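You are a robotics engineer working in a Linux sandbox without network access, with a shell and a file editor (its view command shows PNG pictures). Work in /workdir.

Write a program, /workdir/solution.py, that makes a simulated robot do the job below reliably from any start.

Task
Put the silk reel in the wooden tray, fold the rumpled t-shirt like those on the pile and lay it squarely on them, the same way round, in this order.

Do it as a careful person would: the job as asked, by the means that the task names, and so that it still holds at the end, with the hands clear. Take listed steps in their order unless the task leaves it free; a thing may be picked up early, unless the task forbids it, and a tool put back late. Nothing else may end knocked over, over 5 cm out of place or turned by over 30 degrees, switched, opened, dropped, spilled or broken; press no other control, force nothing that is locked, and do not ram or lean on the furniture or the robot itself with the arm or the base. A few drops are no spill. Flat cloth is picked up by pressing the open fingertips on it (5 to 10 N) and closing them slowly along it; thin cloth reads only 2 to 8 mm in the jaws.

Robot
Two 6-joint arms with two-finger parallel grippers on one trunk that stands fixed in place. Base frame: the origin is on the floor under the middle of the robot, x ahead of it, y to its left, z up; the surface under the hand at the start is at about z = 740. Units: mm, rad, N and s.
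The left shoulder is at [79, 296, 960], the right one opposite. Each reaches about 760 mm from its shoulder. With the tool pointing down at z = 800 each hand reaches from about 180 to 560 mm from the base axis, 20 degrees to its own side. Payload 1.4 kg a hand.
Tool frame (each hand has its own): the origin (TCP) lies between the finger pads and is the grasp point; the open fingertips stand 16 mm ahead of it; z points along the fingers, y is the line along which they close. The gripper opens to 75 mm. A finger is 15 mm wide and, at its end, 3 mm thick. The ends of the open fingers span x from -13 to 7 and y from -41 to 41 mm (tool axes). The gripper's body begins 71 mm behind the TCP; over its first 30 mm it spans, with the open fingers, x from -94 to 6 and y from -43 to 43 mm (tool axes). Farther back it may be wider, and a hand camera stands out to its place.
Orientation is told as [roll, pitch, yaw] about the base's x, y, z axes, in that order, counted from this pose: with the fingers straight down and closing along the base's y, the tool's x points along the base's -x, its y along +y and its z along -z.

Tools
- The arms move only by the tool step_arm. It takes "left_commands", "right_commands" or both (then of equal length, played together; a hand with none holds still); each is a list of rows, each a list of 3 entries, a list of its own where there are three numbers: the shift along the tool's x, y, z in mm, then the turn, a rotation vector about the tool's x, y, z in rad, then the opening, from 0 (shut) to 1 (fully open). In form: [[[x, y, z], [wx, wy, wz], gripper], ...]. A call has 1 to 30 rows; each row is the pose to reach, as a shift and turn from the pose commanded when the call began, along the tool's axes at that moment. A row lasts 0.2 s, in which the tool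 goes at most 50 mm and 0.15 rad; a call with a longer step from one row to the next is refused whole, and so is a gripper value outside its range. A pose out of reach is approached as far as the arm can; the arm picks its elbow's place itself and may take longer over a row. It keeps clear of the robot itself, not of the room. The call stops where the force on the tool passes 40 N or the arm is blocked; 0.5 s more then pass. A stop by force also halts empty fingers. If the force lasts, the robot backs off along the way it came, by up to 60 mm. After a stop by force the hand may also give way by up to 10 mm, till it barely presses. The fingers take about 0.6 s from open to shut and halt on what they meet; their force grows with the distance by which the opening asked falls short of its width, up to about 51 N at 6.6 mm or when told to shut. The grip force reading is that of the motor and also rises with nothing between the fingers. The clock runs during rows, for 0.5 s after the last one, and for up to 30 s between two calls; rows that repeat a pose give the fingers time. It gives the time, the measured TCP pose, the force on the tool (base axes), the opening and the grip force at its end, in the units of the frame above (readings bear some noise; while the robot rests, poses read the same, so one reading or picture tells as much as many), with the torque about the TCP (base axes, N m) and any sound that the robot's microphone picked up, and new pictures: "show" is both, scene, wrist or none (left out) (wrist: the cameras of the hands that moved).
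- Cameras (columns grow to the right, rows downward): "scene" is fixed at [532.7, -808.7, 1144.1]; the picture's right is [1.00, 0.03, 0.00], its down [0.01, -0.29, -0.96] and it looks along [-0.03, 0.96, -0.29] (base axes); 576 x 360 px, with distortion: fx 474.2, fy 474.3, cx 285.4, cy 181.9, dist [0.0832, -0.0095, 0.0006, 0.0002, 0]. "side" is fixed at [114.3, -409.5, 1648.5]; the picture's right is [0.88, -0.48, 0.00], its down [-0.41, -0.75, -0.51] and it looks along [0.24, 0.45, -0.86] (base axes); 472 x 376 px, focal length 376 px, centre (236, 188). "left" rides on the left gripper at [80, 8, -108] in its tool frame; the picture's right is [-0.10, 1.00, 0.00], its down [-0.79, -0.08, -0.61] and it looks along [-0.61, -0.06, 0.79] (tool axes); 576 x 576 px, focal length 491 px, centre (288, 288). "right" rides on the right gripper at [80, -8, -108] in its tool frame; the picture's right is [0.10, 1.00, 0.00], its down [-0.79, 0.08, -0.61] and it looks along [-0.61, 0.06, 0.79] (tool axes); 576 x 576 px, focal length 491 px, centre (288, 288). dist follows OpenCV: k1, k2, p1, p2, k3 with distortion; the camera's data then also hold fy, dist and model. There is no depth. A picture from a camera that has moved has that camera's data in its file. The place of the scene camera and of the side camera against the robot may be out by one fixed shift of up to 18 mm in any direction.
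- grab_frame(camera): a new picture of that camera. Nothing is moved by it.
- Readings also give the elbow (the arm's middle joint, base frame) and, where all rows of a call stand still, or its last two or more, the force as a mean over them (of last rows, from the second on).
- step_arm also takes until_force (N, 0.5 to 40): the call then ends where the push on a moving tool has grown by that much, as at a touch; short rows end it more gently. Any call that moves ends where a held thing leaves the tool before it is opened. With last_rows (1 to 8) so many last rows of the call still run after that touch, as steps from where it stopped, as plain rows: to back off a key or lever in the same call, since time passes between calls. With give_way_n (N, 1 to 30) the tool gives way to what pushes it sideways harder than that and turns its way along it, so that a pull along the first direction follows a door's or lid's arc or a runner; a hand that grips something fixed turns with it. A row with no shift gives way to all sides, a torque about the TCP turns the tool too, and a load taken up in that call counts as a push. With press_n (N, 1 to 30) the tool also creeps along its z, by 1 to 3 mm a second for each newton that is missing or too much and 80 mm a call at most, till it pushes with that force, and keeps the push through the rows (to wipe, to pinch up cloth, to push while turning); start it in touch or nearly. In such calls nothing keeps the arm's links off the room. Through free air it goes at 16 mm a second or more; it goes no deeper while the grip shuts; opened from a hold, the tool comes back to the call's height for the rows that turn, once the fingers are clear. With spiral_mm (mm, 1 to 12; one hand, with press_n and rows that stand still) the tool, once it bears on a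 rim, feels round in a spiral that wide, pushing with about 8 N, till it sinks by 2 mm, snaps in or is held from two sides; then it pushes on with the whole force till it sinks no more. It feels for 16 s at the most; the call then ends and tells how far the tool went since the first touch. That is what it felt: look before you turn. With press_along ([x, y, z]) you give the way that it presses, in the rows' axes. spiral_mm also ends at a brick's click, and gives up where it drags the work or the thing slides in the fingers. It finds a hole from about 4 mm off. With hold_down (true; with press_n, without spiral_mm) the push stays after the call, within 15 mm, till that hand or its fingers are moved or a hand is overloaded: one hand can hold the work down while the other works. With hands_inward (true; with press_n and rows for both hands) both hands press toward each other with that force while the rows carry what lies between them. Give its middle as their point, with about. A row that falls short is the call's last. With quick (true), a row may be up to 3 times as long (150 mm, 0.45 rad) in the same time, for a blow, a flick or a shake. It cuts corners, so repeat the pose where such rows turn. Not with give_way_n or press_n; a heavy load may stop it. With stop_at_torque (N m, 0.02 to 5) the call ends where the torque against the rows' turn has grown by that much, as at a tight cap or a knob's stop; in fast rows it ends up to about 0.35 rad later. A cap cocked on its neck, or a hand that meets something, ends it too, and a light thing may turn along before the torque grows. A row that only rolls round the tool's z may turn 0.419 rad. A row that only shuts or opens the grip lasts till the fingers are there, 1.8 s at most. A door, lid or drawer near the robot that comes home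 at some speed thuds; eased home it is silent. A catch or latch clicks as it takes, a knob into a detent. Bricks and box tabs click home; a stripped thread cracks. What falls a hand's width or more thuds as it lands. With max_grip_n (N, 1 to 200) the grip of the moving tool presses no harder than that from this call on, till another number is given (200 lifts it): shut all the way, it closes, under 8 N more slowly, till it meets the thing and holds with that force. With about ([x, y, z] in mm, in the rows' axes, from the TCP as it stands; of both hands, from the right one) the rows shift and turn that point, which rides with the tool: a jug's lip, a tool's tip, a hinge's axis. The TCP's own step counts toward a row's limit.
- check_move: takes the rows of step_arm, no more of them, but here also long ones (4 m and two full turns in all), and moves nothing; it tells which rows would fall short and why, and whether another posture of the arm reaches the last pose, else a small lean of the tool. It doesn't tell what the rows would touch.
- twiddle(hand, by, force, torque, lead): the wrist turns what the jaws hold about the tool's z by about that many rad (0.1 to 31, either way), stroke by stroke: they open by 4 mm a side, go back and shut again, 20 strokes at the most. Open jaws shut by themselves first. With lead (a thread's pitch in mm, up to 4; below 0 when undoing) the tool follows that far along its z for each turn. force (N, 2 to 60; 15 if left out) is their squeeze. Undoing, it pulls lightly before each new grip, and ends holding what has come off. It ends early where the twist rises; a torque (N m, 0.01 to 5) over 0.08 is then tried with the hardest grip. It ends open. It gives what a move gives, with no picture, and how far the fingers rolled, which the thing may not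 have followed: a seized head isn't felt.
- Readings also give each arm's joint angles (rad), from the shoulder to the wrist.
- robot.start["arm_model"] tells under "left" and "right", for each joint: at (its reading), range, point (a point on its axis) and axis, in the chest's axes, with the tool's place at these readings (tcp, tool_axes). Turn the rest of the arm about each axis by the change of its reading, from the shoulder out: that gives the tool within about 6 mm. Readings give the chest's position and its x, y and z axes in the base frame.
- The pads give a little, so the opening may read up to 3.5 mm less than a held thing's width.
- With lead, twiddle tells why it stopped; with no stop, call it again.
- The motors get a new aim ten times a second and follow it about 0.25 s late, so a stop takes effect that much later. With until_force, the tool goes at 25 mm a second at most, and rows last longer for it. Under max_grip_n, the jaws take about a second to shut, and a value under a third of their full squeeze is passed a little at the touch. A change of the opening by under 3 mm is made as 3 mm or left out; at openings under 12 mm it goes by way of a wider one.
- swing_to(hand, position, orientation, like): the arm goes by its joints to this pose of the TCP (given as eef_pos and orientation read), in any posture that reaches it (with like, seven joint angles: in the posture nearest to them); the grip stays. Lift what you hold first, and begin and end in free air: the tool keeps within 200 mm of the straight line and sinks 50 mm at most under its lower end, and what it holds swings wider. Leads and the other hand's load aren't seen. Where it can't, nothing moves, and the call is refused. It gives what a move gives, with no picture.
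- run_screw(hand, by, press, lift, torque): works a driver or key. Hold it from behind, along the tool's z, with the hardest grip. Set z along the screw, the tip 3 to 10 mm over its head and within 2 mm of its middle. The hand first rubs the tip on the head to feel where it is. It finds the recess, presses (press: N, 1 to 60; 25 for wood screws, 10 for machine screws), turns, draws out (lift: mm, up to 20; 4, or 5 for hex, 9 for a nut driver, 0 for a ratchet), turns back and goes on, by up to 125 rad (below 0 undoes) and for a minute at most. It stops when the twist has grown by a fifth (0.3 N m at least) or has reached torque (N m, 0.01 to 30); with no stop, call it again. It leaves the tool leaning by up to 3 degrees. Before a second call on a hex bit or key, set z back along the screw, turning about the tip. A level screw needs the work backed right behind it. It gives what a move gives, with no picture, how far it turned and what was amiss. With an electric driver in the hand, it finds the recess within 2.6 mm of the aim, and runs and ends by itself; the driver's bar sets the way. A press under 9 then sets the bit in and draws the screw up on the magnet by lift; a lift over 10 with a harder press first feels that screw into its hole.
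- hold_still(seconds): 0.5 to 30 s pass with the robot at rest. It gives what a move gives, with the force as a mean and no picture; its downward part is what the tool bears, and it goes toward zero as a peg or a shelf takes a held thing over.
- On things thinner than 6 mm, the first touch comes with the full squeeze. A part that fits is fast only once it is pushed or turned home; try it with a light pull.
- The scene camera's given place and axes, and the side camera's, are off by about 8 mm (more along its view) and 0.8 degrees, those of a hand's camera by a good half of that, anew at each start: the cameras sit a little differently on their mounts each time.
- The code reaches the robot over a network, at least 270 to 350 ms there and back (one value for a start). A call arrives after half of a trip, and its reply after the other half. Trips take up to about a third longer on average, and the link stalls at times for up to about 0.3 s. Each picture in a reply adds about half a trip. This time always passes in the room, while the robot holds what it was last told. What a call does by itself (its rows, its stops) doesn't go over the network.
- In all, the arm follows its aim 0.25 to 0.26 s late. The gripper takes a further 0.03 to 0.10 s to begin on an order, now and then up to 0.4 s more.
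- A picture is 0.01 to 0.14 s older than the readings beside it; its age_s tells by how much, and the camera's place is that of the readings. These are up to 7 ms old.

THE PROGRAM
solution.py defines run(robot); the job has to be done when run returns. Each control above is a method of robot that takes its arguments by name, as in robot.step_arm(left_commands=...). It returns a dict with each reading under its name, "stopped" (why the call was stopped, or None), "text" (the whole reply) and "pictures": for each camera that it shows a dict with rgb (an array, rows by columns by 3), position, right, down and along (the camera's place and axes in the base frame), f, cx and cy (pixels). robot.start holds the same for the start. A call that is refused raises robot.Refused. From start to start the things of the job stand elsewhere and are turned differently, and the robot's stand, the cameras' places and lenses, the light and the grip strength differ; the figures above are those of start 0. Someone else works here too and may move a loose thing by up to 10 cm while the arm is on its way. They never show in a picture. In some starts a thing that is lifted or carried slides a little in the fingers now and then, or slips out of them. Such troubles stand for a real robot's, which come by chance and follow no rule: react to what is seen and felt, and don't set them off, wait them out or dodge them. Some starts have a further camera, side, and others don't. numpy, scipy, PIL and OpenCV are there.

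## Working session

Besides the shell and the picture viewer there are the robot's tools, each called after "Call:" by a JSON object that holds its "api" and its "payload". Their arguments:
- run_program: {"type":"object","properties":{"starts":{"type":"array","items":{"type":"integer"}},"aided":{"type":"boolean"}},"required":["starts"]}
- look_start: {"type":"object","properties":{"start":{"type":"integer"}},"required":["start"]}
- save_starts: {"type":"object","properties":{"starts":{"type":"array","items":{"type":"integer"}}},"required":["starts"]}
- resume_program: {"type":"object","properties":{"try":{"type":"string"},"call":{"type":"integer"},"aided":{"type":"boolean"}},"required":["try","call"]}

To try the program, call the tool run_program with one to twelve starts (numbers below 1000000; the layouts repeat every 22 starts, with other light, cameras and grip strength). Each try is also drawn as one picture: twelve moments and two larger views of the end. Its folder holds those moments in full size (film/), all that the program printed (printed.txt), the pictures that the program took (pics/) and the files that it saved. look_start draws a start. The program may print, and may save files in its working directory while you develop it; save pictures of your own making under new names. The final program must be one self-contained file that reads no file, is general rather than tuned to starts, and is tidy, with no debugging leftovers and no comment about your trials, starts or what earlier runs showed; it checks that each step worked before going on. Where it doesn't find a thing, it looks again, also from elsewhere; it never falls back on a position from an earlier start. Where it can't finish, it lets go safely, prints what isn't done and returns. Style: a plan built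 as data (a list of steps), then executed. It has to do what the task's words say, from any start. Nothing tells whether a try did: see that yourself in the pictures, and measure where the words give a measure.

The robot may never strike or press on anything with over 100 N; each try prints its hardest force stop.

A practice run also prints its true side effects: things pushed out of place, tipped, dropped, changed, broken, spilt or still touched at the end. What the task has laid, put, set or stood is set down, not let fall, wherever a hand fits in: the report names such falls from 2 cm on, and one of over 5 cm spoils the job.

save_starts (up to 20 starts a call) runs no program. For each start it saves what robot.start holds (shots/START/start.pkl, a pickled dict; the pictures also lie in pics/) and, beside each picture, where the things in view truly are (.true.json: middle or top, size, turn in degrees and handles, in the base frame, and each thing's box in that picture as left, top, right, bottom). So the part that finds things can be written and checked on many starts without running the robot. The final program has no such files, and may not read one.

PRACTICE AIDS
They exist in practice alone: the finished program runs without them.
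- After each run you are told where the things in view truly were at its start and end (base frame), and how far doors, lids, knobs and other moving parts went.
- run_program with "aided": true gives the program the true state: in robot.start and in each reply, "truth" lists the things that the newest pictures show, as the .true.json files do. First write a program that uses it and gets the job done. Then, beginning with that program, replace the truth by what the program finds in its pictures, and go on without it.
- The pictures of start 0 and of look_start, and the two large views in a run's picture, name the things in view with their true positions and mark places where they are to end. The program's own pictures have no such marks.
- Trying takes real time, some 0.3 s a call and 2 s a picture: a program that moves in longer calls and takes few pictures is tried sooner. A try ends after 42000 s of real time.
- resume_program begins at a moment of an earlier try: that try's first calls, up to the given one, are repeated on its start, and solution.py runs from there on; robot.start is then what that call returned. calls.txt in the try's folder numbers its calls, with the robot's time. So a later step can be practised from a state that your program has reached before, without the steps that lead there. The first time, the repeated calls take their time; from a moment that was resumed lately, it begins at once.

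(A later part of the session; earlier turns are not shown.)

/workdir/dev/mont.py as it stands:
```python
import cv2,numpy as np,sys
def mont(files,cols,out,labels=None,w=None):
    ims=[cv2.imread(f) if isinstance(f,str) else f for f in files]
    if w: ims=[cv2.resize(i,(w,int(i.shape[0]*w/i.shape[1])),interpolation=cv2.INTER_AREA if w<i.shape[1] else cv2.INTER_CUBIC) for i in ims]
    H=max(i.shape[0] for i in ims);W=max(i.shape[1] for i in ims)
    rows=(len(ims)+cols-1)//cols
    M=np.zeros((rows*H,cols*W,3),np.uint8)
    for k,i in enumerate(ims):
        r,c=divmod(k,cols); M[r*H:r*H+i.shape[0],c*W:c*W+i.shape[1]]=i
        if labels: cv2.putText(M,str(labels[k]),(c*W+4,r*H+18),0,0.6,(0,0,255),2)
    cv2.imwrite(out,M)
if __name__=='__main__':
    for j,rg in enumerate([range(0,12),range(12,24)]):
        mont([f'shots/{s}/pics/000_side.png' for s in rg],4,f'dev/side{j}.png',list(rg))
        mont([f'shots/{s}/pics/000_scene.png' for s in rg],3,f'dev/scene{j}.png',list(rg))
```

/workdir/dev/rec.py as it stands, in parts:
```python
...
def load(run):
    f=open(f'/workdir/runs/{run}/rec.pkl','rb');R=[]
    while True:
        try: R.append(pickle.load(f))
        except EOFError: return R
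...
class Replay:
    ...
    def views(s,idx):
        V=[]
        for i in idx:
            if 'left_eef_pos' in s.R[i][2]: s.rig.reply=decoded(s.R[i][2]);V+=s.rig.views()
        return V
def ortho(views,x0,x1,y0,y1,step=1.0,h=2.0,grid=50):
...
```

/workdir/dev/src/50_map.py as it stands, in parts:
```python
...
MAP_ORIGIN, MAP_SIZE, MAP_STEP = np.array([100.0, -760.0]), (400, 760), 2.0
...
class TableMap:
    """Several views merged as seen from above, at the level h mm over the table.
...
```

```bash
cd /workdir/dev; cat exp14.py xres.py fake.py rec.py tside.py zs.py mm.py; ls ../runs | tail -50
```

```text
def push(rig, hands, force):
    rig.play({h: [rig.arms[h].told + (rig.arms[h].pressing(force) - rig.arms[h].told) * s for s in [.3, .6, 1, 1]] for h in hands})
def pat(tap, rig, F, L):
    def see(label):
        views = scan(rig, F, ((150, -60), (-120, 50)), ((0, -40), (150, 60))); cloth_near(tap, views, F.c, label, 8); tap.snap(label, ('scene',)); truth_in(tap, F, label)
    see('b0'); rig.move({'right': viewpoint('right', 300, -10, 250)}, way=ROAM)
    rig.arms['left'].opening = 22
    for a in (175, 135, 95, 55):
        u = L[np.abs(L[:, 0] - a) < 10, 1].min(); p = F.at(a, u + 14); st = {'left': Goal(at_height(p, 2), facing('left', p, F.phi), 0, LEVEL)}
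        rig.move(lifted(st, 60), way=ROAM if a == 175 else None); rig.move(st, speed=120); push(rig, ['left'], 10); where(rig, 'pat', ['left']); rig.move(lifted(st, 60))
    see('b1')
def by_fold(tap, rig, F, L, pile, angle, inset, opening, force=9, drag=15):
    along, across = F.M
    u0 = (L[:, 1].min() + L[:, 1].max()) / 2; fold = np.median(L[(L[:, 0] > L[:, 0].max() - 25) & (np.abs(L[:, 1] - u0) < 60), 0]); top = fold - L[:, 0].min()
    side = L[np.abs(L[:, 0] - fold + 35) < 8, 1]; u0 = (side.min() + side.max()) / 2; half = np.ptp(side) / 2
    if angle == 0: spots = {k: spot(k, F.at(fold, u0 - SIDE[k] * (half - 20)), along, inset, opening, 12) for k in HANDS}
    else: spots = {k: spot(k, F.at(fold - 22, u0 - SIDE[k] * half), -SIDE[k] * across, inset, opening, 12) for k in HANDS}
    station = pinch2(tap, rig, spots, force, 26, 'D')
    rel = {k: F.of(station[k].p) - [fold, u0] for k in HANDS}; back = -np.mean([r[0] for r in rel.values()]); length = top - back; c1 = F.at(fold - back, u0); log('held', rel, length)
    w = (rel['right'][1] - rel['left'][1]) / 2
    def hold(c, h, t=-np.pi): return {k: Goal(at_height(Frame(c, t).at(0, -SIDE[k] * w), h), station[k].yaw - F.phi + t, 0, CARRY) for k in HANDS}
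    rig.move(hold(c1 - 5 * along, 60, F.phi), hold(c1 - 50 * along, 160, F.phi), hold(c1 - 110 * along, length + 70, F.phi), speed=120, rest=1); where(rig, 'hang'); tap.snap('d0', ('scene',))
    x0 = pile[0] + 114 + drag; x1 = pile[0] - 112 + back
    rig.move(hold(np.array([x0, pile[1]]), length + 70), speed=150, rest=3); where(rig, 'over'); tap.snap('d1', ('scene',))
    rig.move(*[hold(np.array([x0 + (x1 - x0) * s, pile[1]]), 42 + h) for s, h in ((0.03, length + 5), (.3, .8 * length), (.65, .5 * length), (.9, .25 * length), (1, 16))], speed=100); where(rig, 'laid')
    tap.snap('d2', ('scene',))
    release(rig, HANDS, opening - 6); finish(tap, rig, pile)
def resumed(robot):
    lines = open('/workdir/dev/queue.txt').read().strip().split('\n'); open('/workdir/dev/queue.txt', 'w').write('\n'.join(lines[1:] + lines[:1]) + '\n')
    src, label, code = lines[0].split(' ', 2); log(code)
    global START; START = int(re.search(r'start(\d+)', src).group(1))
    tap = Tap(robot); rig = Rig(tap)
    arms, state = pickle.load(open('/workdir/runs/%s/state_%s.pkl' % (src, label), 'rb'))
    for h, a in rig.arms.items(): a.errors, a.clear, a.opening = arms[h]
    rig.restart(); F, L = Frame(*state[0]), state[1]; log('place %.0f' % np.degrees(F.phi), F.c)
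    pile = obstacles_true(tap)[1]
    exec(code, globals(), dict(tap=tap, rig=rig, F=F, L=L, pile=pile))
def run(robot):
    import traceback
    try: resumed(robot)
    except Exception: log(traceback.format_exc()[-700:])
# dry run: ideal robot, pictures replayed; only to catch coding errors
import sys,os,pickle,numpy as np,json,glob
from scipy.spatial.transform import Rotation as Rot
s=int(sys.argv[1]);d=f'/tmp/dry_start{s}';os.makedirs(d,exist_ok=True);os.chdir(d)
if os.path.exists('log.txt'): os.remove('log.txt')
st=pickle.load(open(f'/workdir/shots/{s%22}/start.pkl','rb'));st['truth']=json.load(open(f'/workdir/shots/{s%22}/pics/000_side.true.json'))['things']
D=np.diag([-1.,1,-1])
class R:
    class Refused(Exception): pass
    start=st
    def __init__(s): s.r=dict(st)
    def step_arm(s,**k):
        r=dict(s.r);r['pictures']={}
        for h in('left','right'):
            if h+'_commands' in k:
                rows=k[h+'_commands'];assert 1<=len(rows)<=30
                a=np.array([[0,0,0]]+[x[0] for x in rows]);assert np.linalg.norm(np.diff(a,axis=0),axis=1).max()<=50,('step',a)
                w=Rot.from_rotvec([[0,0,0]]+[x[1] for x in rows]);assert (w[:-1].inv()*w[1:]).magnitude().max()<=.15,'turn'
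                assert all(0<=x[2]<=1 for x in rows)
                A=Rot.from_euler('xyz',r[h+'_orientation']).as_matrix()@D
                r[h+'_eef_pos']=list(np.array(r[h+'_eef_pos'])+A@rows[-1][0]);r[h+'_orientation']=list(Rot.from_matrix(A@w[-1].as_matrix()@D).as_euler('xyz'))
                r[h+'_gripper_width']=max(3,rows[-1][2]*75)
                if k.get('show')=='wrist':
                    p=st['pictures'][h];A0=Rot.from_euler('xyz',st[h+'_orientation']).as_matrix()@D;A=Rot.from_euler('xyz',r[h+'_orientation']).as_matrix()@D;T=A@A0.T
                    q=dict(p,position=np.array(r[h+'_eef_pos'])+T@(p['position']-st[h+'_eef_pos']),right=T@p['right'],down=T@p['down'],along=T@p['along'])
                    sys.path.insert(0,'/workdir/dev');from vis import project;import cv2
                    u,v=np.meshgrid(np.arange(576)-287.5,np.arange(576)-287.5);dd=u[...,None]*q['right']+v[...,None]*q['down']+491.1*q['along']
                    P=q['position']+dd*((742-q['position'][2])/np.minimum(dd[...,2:],-1));c=st['pictures']['side'];a,b=project(c,P)
                    q['rgb']=cv2.remap(c['rgb'],a.astype('f4'),b.astype('f4'),1);r['pictures'][h]=q
        s.r=r;return r
    def check_move(s,**k): return {'text':'every row is in reach'}
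    def swing_to(s,**k): return dict(s.r,pictures={})
    def grab_frame(s,camera): return {'pictures':{camera:st['pictures'][camera]},'text':'','stopped':None}
    def hold_still(s,seconds): return dict(s.r,pictures={})
g={};exec(compile(open('/workdir/solution.py').read(),'solution.py','exec'),g);g['calibrate']=lambda *a:999;g['find_fingers']=None
_A=g['Arm'].__init__
def init(s,*h):
    _A(s,*h);import cv2;s.clear=np.zeros((576,576),'u1');cv2.fillPoly(s.clear,[np.array(g['CLEAR_OF_GRIPPER'])],1);s.clear[:]=1
g['Arm'].__init__=init
SH={'a':[(195,92),(220,57),(220,-57),(173,-140),(92,-255),(10,-193),(27,-159),(-220,-156),(-220,92)],'b':[(195,92),(220,57),(220,-57),(195,-92),(-220,-92),(-220,92)],'c':[(110,92),(110,-92),(-90,-92),(-112,-57),(-112,57),(-90,92)]}
if 'cloth_near' in g:
    _sp=g['strip_place'];PH=[0]
    def sp(*a): F=_sp(*a);PH[0]=F.phi;return F
    g['strip_place']=sp
    g['cloth_near']=lambda tap,views,place,label,h=8:(None,g['outlines'](g['painted'](place+np.array(SH[label[0]])@g['Frame'](place,PH[0]).M))[0])
    g['edge_along']=lambda *a,**k:0.0
    if 'truth_in' in g: g['truth_in']=lambda *a:np.array([[-70.,0]]*5)
g['run'](R())
import glob,pickle,time,sys,os
exec(''.join(open(f).read() for f in sorted(glob.glob('/workdir/dev/src/[0-8]*.py'))))
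np.set_printoptions(precision=2,suppress=True,linewidth=170)
from mont import mont
def load(run):
    f=open(f'/workdir/runs/{run}/rec.pkl','rb');R=[]
    while True:
        try: R.append(pickle.load(f))
        except EOFError: return R
def decoded(r):
    r=dict(r);r['pictures']={n:{**p,'rgb':cv2.imdecode(p['rgb'],1)} for n,p in r['pictures'].items()};return r
class Fake: pass
class Replay:
    def __init__(s,run,n=8):
        s.R=load(run);f=Fake();f.start=decoded(s.R[0][2]);s.rig=Rig(f)
        if os.path.exists(f'/workdir/runs/{run}/cal.pkl'):
            for h,(e,c) in pickle.load(open(f'/workdir/runs/{run}/cal.pkl','rb')).items(): s.rig.arms[h].errors,s.rig.arms[h].clear=e,c
        else: calibrate(s.rig.arms,s.views(range(n)))
    def views(s,idx):
        V=[]
        for i in idx:
            if 'left_eef_pos' in s.R[i][2]: s.rig.reply=decoded(s.R[i][2]);V+=s.rig.views()
        return V
def ortho(views,x0,x1,y0,y1,step=1.0,h=2.0,grid=50):
    size=(int((x1-x0)/step),int((y1-y0)/step));acc=np.zeros(size[::-1]+(3,),'f4');W=np.zeros(size[::-1],'f4')
    for v in views:
        d=v.depths(h);w=cv2.distanceTransform(np.pad(v.arm.clear[1:-1,1:-1],1),cv2.DIST_L2,3).clip(0,40)/40*(300/d)**4
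        w=v.warp(w.astype('f4'),(x0,y0),size,step,h)**2;acc+=v.warp(v.rgb,(x0,y0),size,step,h)*w[...,None];W+=w
    im=(acc/(W[...,None]+1e-12)).astype('u1')[...,::-1].transpose(1,0,2)[::-1,::-1].copy()
    if grid:
        for x in range(int(np.ceil(x0/grid)*grid),x1,grid):
            r=int((x1-x)/step)-1;im[r,::4]=255;cv2.putText(im,str(x),(2,r-2),0,.4,(255,255,255))
        for y in range(int(np.ceil(y0/grid)*grid),y1,grid):
            c=int((y1-y)/step)-1;im[::4,c]=255;cv2.putText(im,str(y),(c+2,12),0,.4,(255,255,255))
    return im
from rec import *
import re
SLEEVE=np.array([(108,165),(81,115),(0,0),(-82,62),(-68,90)],float);HEM=np.array([(110,0),(0,0),(0,110)],float)
im=np.full((520,1500,3),255,'u1')
def draw(P,col,x0):
    for a,u in P:
        if 0<=int(260-a*1)<520 and 0<=int(x0-u*1)<1500: im[int(260-a*1),int(x0-u*1)]=col
rows=[]
for run in ['015_start%d'%s for s in (31,4,21,26,8,16,60)]+['011_start3','011_start37','011_start59']:
    R=Replay(run);pics=[i for i,r in enumerate(R.R) if 'left' in r[2].get('pictures',{})]
    for k,idx in enumerate((pics[:8],pics[8:11])):
        if k and run[:3]!='015': continue
        m=TableMap(R.views(idx));G=m.garments();out=G[0]
        phi=0 if not k else np.radians(float(re.search(r'place (\S+)',open('/workdir/runs/%s/log.txt'%run).read()).group(1)))
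        S,e=fit_edge(SLEEVE,out,out[::3],phi+np.radians(np.arange(-40,41,5)))
        near=out[np.linalg.norm(out-S.at(-290,100),axis=1)<110];H,e2=fit_edge(HEM,out,near,S.angle+np.radians(np.arange(-35,36,5)))
        print(run,k,[int(area(g)/1000) for g in G],'sleeve %.0f e %.1f hem'%(np.degrees(S.angle-phi),e),S.of(H.origin).round(),'%.0f e %.1f'%(np.degrees(H.angle-S.angle),e2))
        L=S.of(out);draw((L-[-100,0])*1,(0,0,255*k),(560,1100)[k])
draw(dotted(SLEEVE,4)+[100,0],(0,200,0),560);draw(dotted(SLEEVE,4)+[100,0],(0,200,0),1100)
cv2.imwrite('t.png',im[:,:1150])
# zoomed, upright crops of the ortho shots: zs.py RUN label [cols] [a0 a1 u0 u1]
import sys,glob,re,cv2,numpy as np
run,label=sys.argv[1:3];cols=int(sys.argv[3]);a0,a1,u0,u1=map(int,sys.argv[4:8]);k=float(sys.argv[8]) if len(sys.argv)>8 else 1
ims=[]
for d in sorted(glob.glob('/workdir/runs/%s_start*'%run),key=lambda d:int(d.split('start')[1])):
    t=open(d+'/log.txt').read();m=re.search(r'place (-?\d+)',t)
    for f in [f for l in label.split(',') for f in sorted(glob.glob(d+'/o_*_%s.jpg'%l))]:
        im=cv2.imread(f);phi=np.radians(float(m.group(1)));al=np.array([np.cos(phi),np.sin(phi)]);ac=np.array([-al[1],al[0]])
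        A,U=np.meshgrid(np.arange(a1,a0,-1/k),np.arange(u1,u0,-1/k),indexing='ij');P=A[...,None]*al+U[...,None]*ac
        o=cv2.remap(im,(270-P[...,1]).astype('f4'),(270-P[...,0]).astype('f4'),cv2.INTER_CUBIC)
        cv2.putText(o,d.split('start')[1]+' '+re.sub(r"[ ']",'',t.split('\n')[0])[:34],(2,14),0,.45,(0,0,255),1);ims.append(o)
ims+=[ims[0]*0]*(-len(ims)%cols)
cv2.imwrite('/workdir/dev/t.png',np.vstack([np.hstack(ims[i:i+cols]) for i in range(0,len(ims),cols)]))
import sys,glob,os
sys.path.insert(0,'/workdir/dev')
from mont import mont
# usage: mm.py RUN pattern cols width [out]
run,pat,cols,w=sys.argv[1],sys.argv[2],int(sys.argv[3]),int(sys.argv[4])
files=[];labels=[]
for d in sorted(glob.glob('/workdir/runs/%s_start*'%run),key=lambda d:int(d.split('start')[1])):
    for p in pat.split(','):
        for f in sorted(glob.glob(d+'/'+p)):
            files.append(f);labels.append(d.split('start')[1]+' '+os.path.basename(f)[2:-4])
mont(files,cols,sys.argv[5] if len(sys.argv)>5 else '/workdir/dev/t.png',labels,w)
print(len(files))
011_start9
012_start119
012_start26
012_start31
012_start4
012_start48
012_start53
012_start70
012_start75
012_start9
012_start92
012_start97
013_start119
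013_start16
013_start26
013_start31
013_start38
013_start4
013_start53
013_start60
013_start75
013_start9
013_start97
014_start16
014_start21
014_start26
014_start31
014_start38
014_start4
014_start48
014_start53
014_start60
014_start75
014_start8
014_start9
015_start16
015_start21
015_start26
015_start31
015_start38
015_start4
015_start48
015_start53
015_start60
015_start75
015_start8
015_start9
016_start26
017_start4
018_start4
```

View /workdir/dev/t.png

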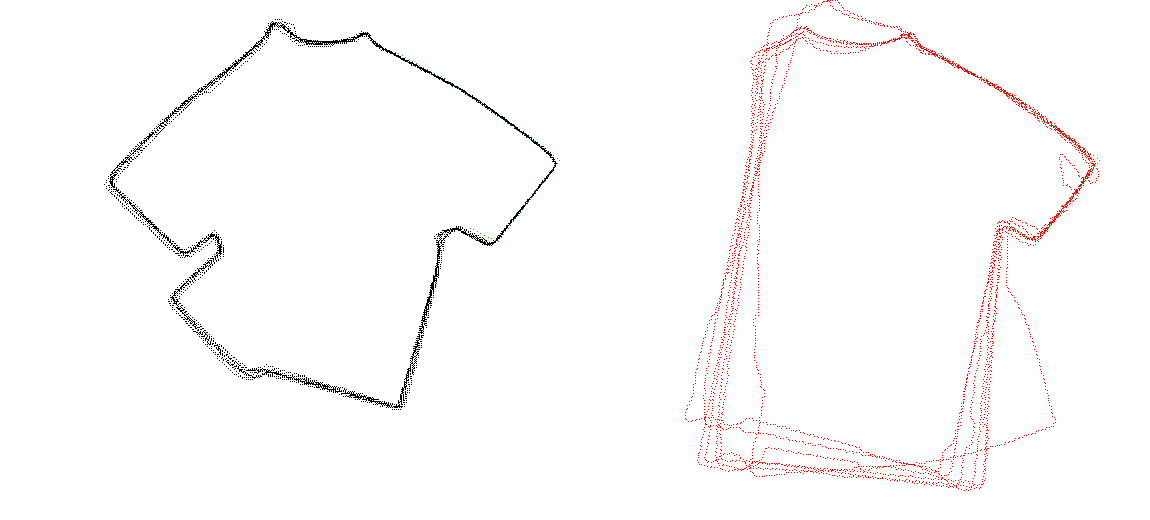

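View /workdir/start0/pics/000_side.png

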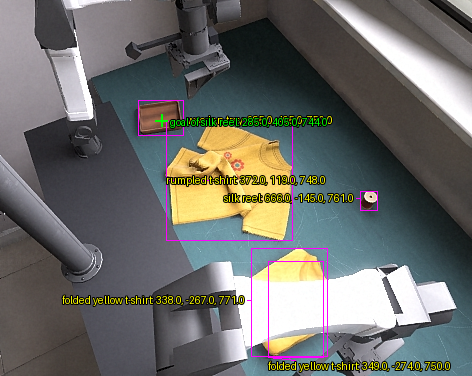

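```bash
cd /workdir/dev; grep -v '^#' ../runs/015_start8/log.txt | cut -c1-220; ls ../runs/015_start8; python3 -c "
from mont import mont
import glob
f=sorted(glob.glob('/workdir/runs/015_start8/[os]_*.jpg'),key=lambda s:s.split('/')[-1][2:])
mont(f,4,'/workdir/dev/t.png',[x.split('/')[-1] for x in f],400)"
```

```text
(22, (25, 8, 22), (16, 26), (22, 40, 9, 165))
matches 723
place -145.0 [520. 110.] cost 0.0 [1.1 0.8 5.5 1.9 0.2 4.  0.1] 160
   touch A r off [2.9 1.  0.9] ang [12. 33.] w 32.4 l off [2.3 0.6 1.6] ang [-29.  -7.] w 32.0
   A r off [1.8 2.3 0.6] ang [12. 32.] w 2.4 l off [ 1.3 -1.2  1.7] ang [-29.  -7.] w 3.2
   hang l off [-6.2 -2.9 -5.4] ang [-93. -11.] w 3.2 r off [ 9.6  3.2 -3.4] ang [-40. -18.] w 2.0
   down l off [-4.1 -6.8  4. ] ang [-112.   12.] w 3.0 r off [6.4 6.  1.8] ang [-73.   3.] w 2.0
laid a -238..221 [-149 104] [-157 105] [-226 95] [-114 90]
   a TRUE [[-228,-164],[-198,29],[123,-61],[108,-252],[202,-23]] top 763.0
STATE a 39
   refine B left 1.5
   refine B right None
   B r off [0.7 3.2 5.9] ang [37. 33.] w 0.0 l off [-0.7 -1.4 -1.8] ang [25. 40.] w 2.0
   JUMP 1.00 (np.int64(0), np.int64(1), np.int64(2)) 2 [[67, 69], [-9, -18], [-10, -12]]
   refine B right None
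   B r off [0.6 3.8 6. ] ang [47. 42.] w 1.8
   folded l off [-3.7 -1.1 -1.4] ang [31. 28.] w 2.0 r off [5.4 5.1 6.3] ang [14. 13.] w 1.8
strip a -227..218 [-108 78] [-100 82] [-94 81] [-83 82]
   b TRUE [[-219,-67],[-195,0],[126,-72],[81,-12],[202,-31]] top 784.0
STATE b 69
   refine S left -9.5
   refine S right -1.5
   S l off [2.9 4.6 1.8] ang [-57.  17.] w 2.0 r off [6.7 4.1 3.3] ang [124.  33.] w 4.8
drag to 215 length 365 hem -211
   dragged l off [2.2 1.  1.8] ang [-58.  32.] w 2.0 r off [ 1.2  1.2 -0.9] ang [125.  17.] w 4.4
   dragged TRUE [[-119,-49],[-96,15],[204,-64],[149,-11],[245,-27]] top 888.0
   folded -96 l off [-2.1 -1.3 -1. ] ang [-60.  29.] w 2.0 r off [-3.  -0.3 -1.9] ang [121.  32.] w 2.8
   folded TRUE [[-131,-46],[-112,18],[-48,-64],[-2,-37],[-75,-30]] top 789.0
half a -121..100 [-93 86] [-94 90] [-94 89] [-101 89]
   c TRUE [[-109,-46],[-90,14],[-26,-64],[20,-37],[-100,-35]] top 791.0
STATE c 90
   refine D left -2.5
   refine D right -3.5
   D l off [ 1.3 -4.8  2.6] ang [26. 16.] w 8.0 r off [-1.7  3.5  1.9] ang [35. 49.] w 4.4
held half 52 at -69
   hang l off [-1.8  0.8 -3.4] ang [30. 24.] w 6.8 r off [ 0.  -0.7 -2.6] ang [32. 45.] w 4.2
   over l off [-1.8 -0.4 -1.8] ang [-5. 37.] w 6.8 r off [0.3 2.3 0.3] ang [-4. 23.] w 4.0
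   laid l off [-3.3  0.7  0.5] ang [ 2. 29.] w 6.8 r off [-0.2  0.9  0.6] ang [-1. 18.] w 4.0
   end TRUE [[91,41],[59,-21],[-1,47],[-38,29],[79,33]] top 841.0
box [[82,97],[-108,83],[-93,-100],[87,-63]]
cal.pkl
calls.txt
film
film.png
log.txt
o_039_a.jpg
o_069_b.jpg
o_090_c.jpg
o_999_end.jpg
p_041_Bl.jpg
p_041_Br.jpg
p_052_Br.jpg
p_071_Sl.jpg
p_071_Sr.jpg
p_092_Dl.jpg
p_092_Dr.jpg
pics
printed.txt
rec.pkl
s_028_hang_scene.jpg
s_080_c1_scene.jpg
s_083_c2_scene.jpg
s_101_d0_scene.jpg
s_104_d1_scene.jpg
s_107_d2_scene.jpg
s_115_end_scene.jpg
solution.py
state_a.pkl
state_b.pkl
state_c.pkl
```

View /workdir/dev/t.png

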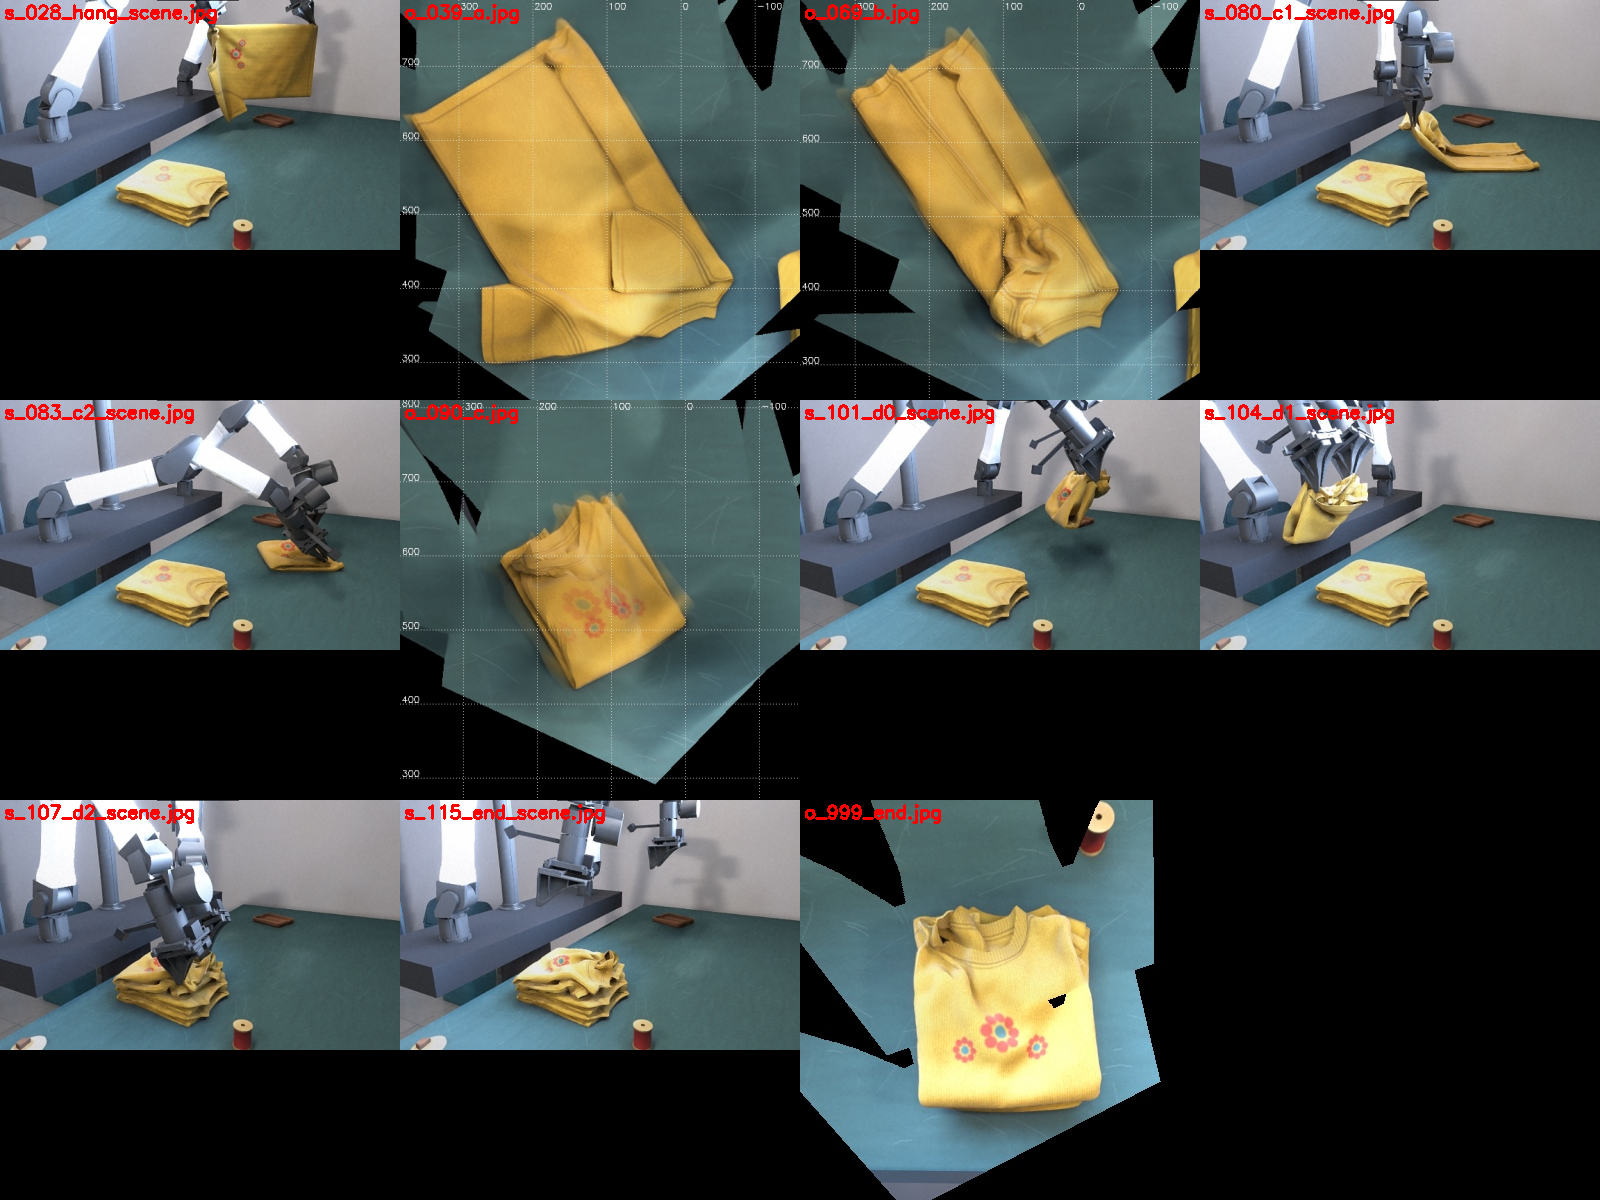

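```bash
cd /workdir/dev; cat > tm.py <<'E'
from rec import *
ims=[]
for run in sys.argv[1:]:
    R=Replay(run);pics=[i for i,r in enumerate(R.R) if 'left' in r[2].get('pictures',{})]
    V=R.views(pics[:8]);m=TableMap(V,20)
    im=np.zeros(MAP_SIZE[::-1]+(3,),'u1');im[m.table]=(60,90,0);im[m.cloth]=(0,220,220);im[m.wood]=(30,80,160);im[m.red]=(0,0,255)
    ims.append(np.hstack([im.transpose(1,0,2)[::-1,::-1],ortho(V,100,900,-760,760,2,20,100)]))
cv2.imwrite('t.png',np.vstack(ims))
E
python3 tm.py 015_start8 015_start21 011_start3; python3 - <<'E'
import json
L=json.load(open('/workdir/dev/layouts.json'))
for k in range(22):
    l=L[str(k)];print(k,'reel',l['silk']['centre'][:2],'tray',l['wooden']['centre'][:2],l['wooden'].get('turn'),'pile',l['folded']['centre'][:2],[x for x in l if x not in('silk','wooden','folded','rumpled')])
E
```

```text
0 reel [666.0, -145.0] tray [285.0, 405.0] None pile [338.0, -267.0] []
1 reel [574.0, -149.0] tray [288.0, 479.0] None pile [338.0, -217.0] []
2 reel [514.0, -280.0] tray [375.0, 512.0] None pile [338.0, -267.0] []
3 reel [546.0, -187.0] tray [260.0, 352.0] None pile [338.0, -367.0] []
4 reel [546.0, -260.0] tray [341.0, 524.0] None pile [338.0, -267.0] []
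5 reel [602.0, -231.0] tray [353.0, 463.0] None pile [338.0, -267.0] []
6 reel [617.0, -86.0] tray [370.0, 437.0] None pile [338.0, -267.0] []
7 reel [533.0, -244.0] tray [265.0, 396.0] None pile [338.0, -267.0] []
8 reel [541.0, -316.0] tray [375.0, 476.0] None pile [338.0, -217.0] []
9 reel [542.0, -431.0] tray [340.0, 280.0] None pile [338.0, -417.0] []
10 reel [544.0, -71.0] tray [352.0, 465.0] None pile [338.0, -267.0] []
11 reel [650.0, 27.0] tray [365.0, 481.0] None pile [338.0, -217.0] []
12 reel [583.0, -178.0] tray [360.0, 470.0] None pile [338.0, -317.0] []
13 reel [580.0, -335.0] tray [361.0, 220.0] None pile [388.0, -467.0] []
14 reel [536.0, -225.0] tray [392.0, 457.0] None pile [338.0, -317.0] []
15 reel [532.0, -309.0] tray [266.0, 271.0] None pile [338.0, -367.0] []
16 reel [577.0, -325.0] tray [349.0, 303.0] None pile [338.0, -417.0] []
17 reel [583.0, -304.0] tray [341.0, 375.0] None pile [388.0, -367.0] []
18 reel [581.0, -379.0] tray [355.0, 319.0] None pile [388.0, -417.0] []
19 reel [572.0, -228.0] tray [401.0, 534.0] None pile [388.0, -217.0] []
20 reel [573.0, -294.0] tray [333.0, 214.0] None pile [388.0, -417.0] []
21 reel [589.0, -356.0] tray [424.0, 320.0] None pile [388.0, -467.0] []
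```

View /workdir/dev/t.png

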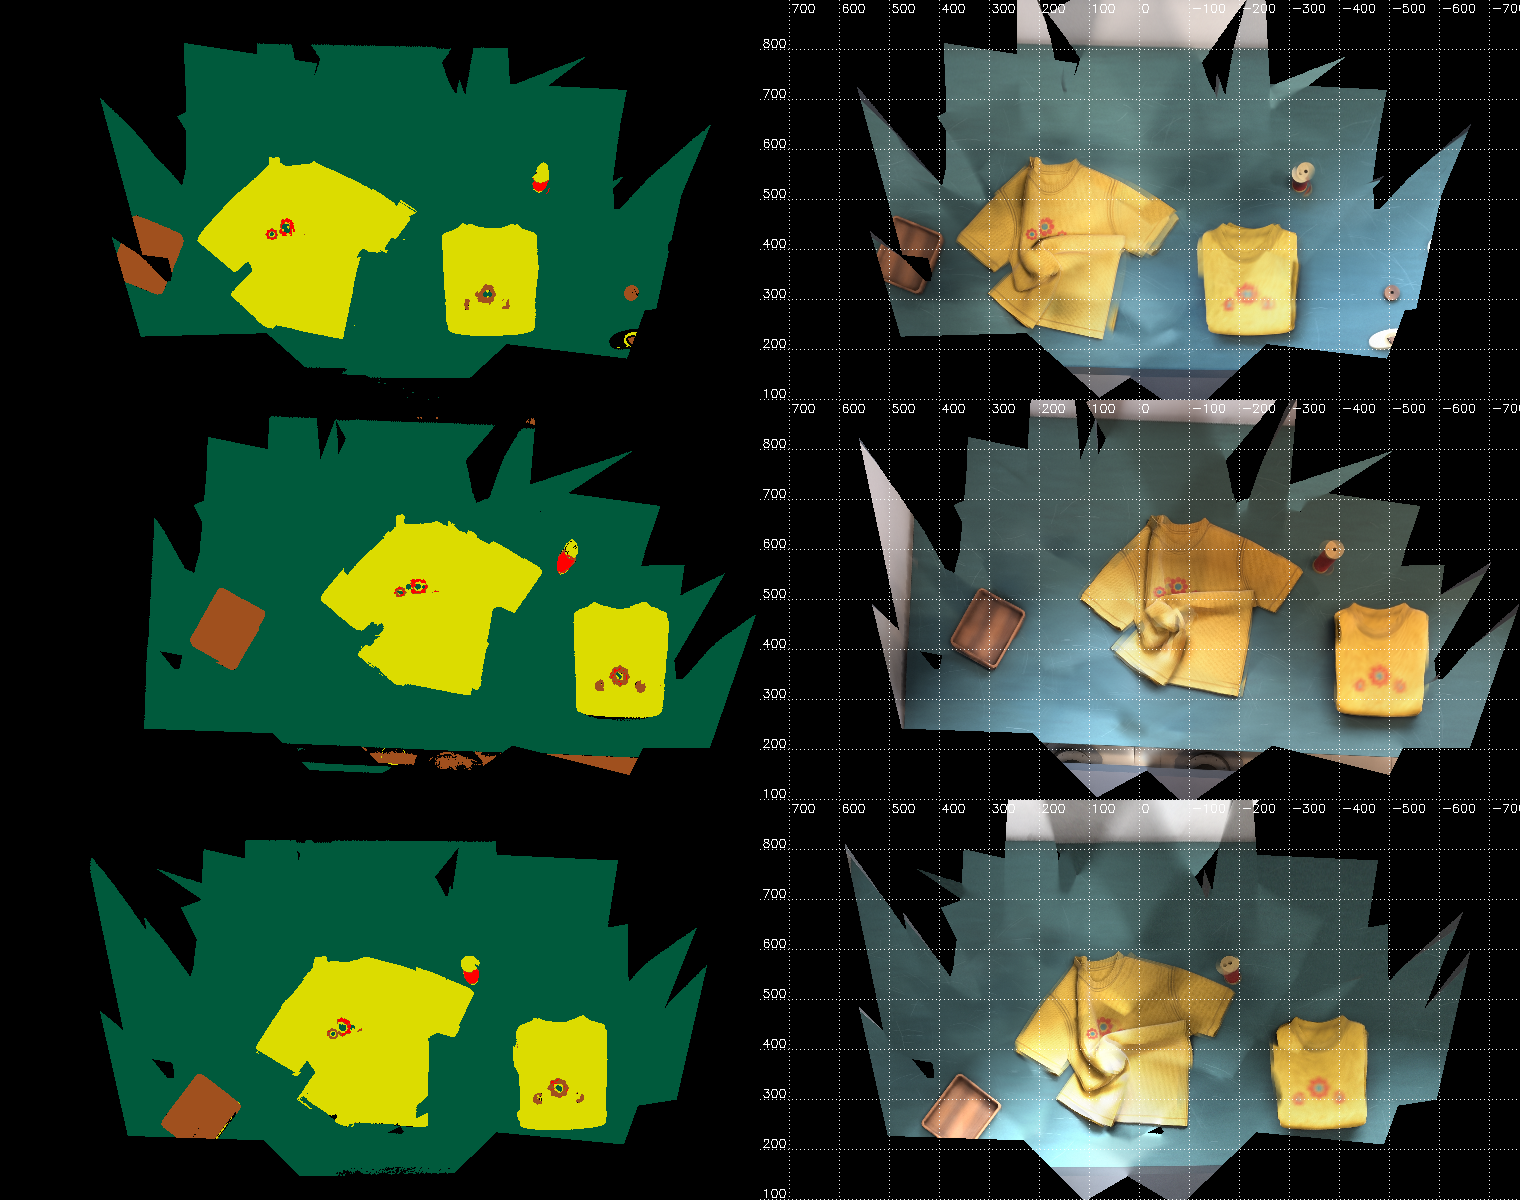

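```bash
cd /workdir/dev; ls -la t.png tm.py; python3 -c "
import json
L=json.load(open('layouts.json'));print(L['21'])"
```

```text
-rw-r--r-- 1 agent agent 853347 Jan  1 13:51 t.png
-rw-r--r-- 1 agent agent    443 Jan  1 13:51 tm.py
{'rumpled': {'name': 'rumpled t-shirt', 'centre': [491.0, -80.0, 748.0], 'corners': [[496.0, 129.0, 742.0], [310.0, -188.0, 742.0], [571.0, -314.0, 743.0], [674.0, -9.0, 749.0]], 'top_z': 794.0, 'own_corners': [[390.0, 54.0, 742.0], [310.0, -188.0, 742.0], [581.0, -306.0, 743.0], [508.0, 126.0, 741.0]], 'lies_open': 0.67, 'neck': [665.0, -54.0, 742.0], 'box': [29, 134, 414, 403]}, 'wooden': {'name': 'wooden tray', 'centre': [424.0, 320.0, 750.0], 'size': [110.0, 130.0, 20.0], 'yaw': -117.0, 'tilt': 0, 'foot_top_z': [740.0, 760.0], 'box': [557, 210, 576, 254]}, 'silk': {'name': 'silk reel', 'centre': [589.0, -356.0, 761.0], 'size': [33.0, 32.0, 42.0], 'yaw': 42.0, 'tilt': 0, 'foot_top_z': [740.0, 782.0], 'box': [0, 355, 33, 400]}, 'folded': {'name': 'folded yellow t-shirt', 'centre': [388.0, -467.0, 771.0], 'size': [189.0, 229.0, 21.0], 'yaw': -89.0, 'tilt': 0, 'foot_top_z': [761.0, 782.0]}}
```

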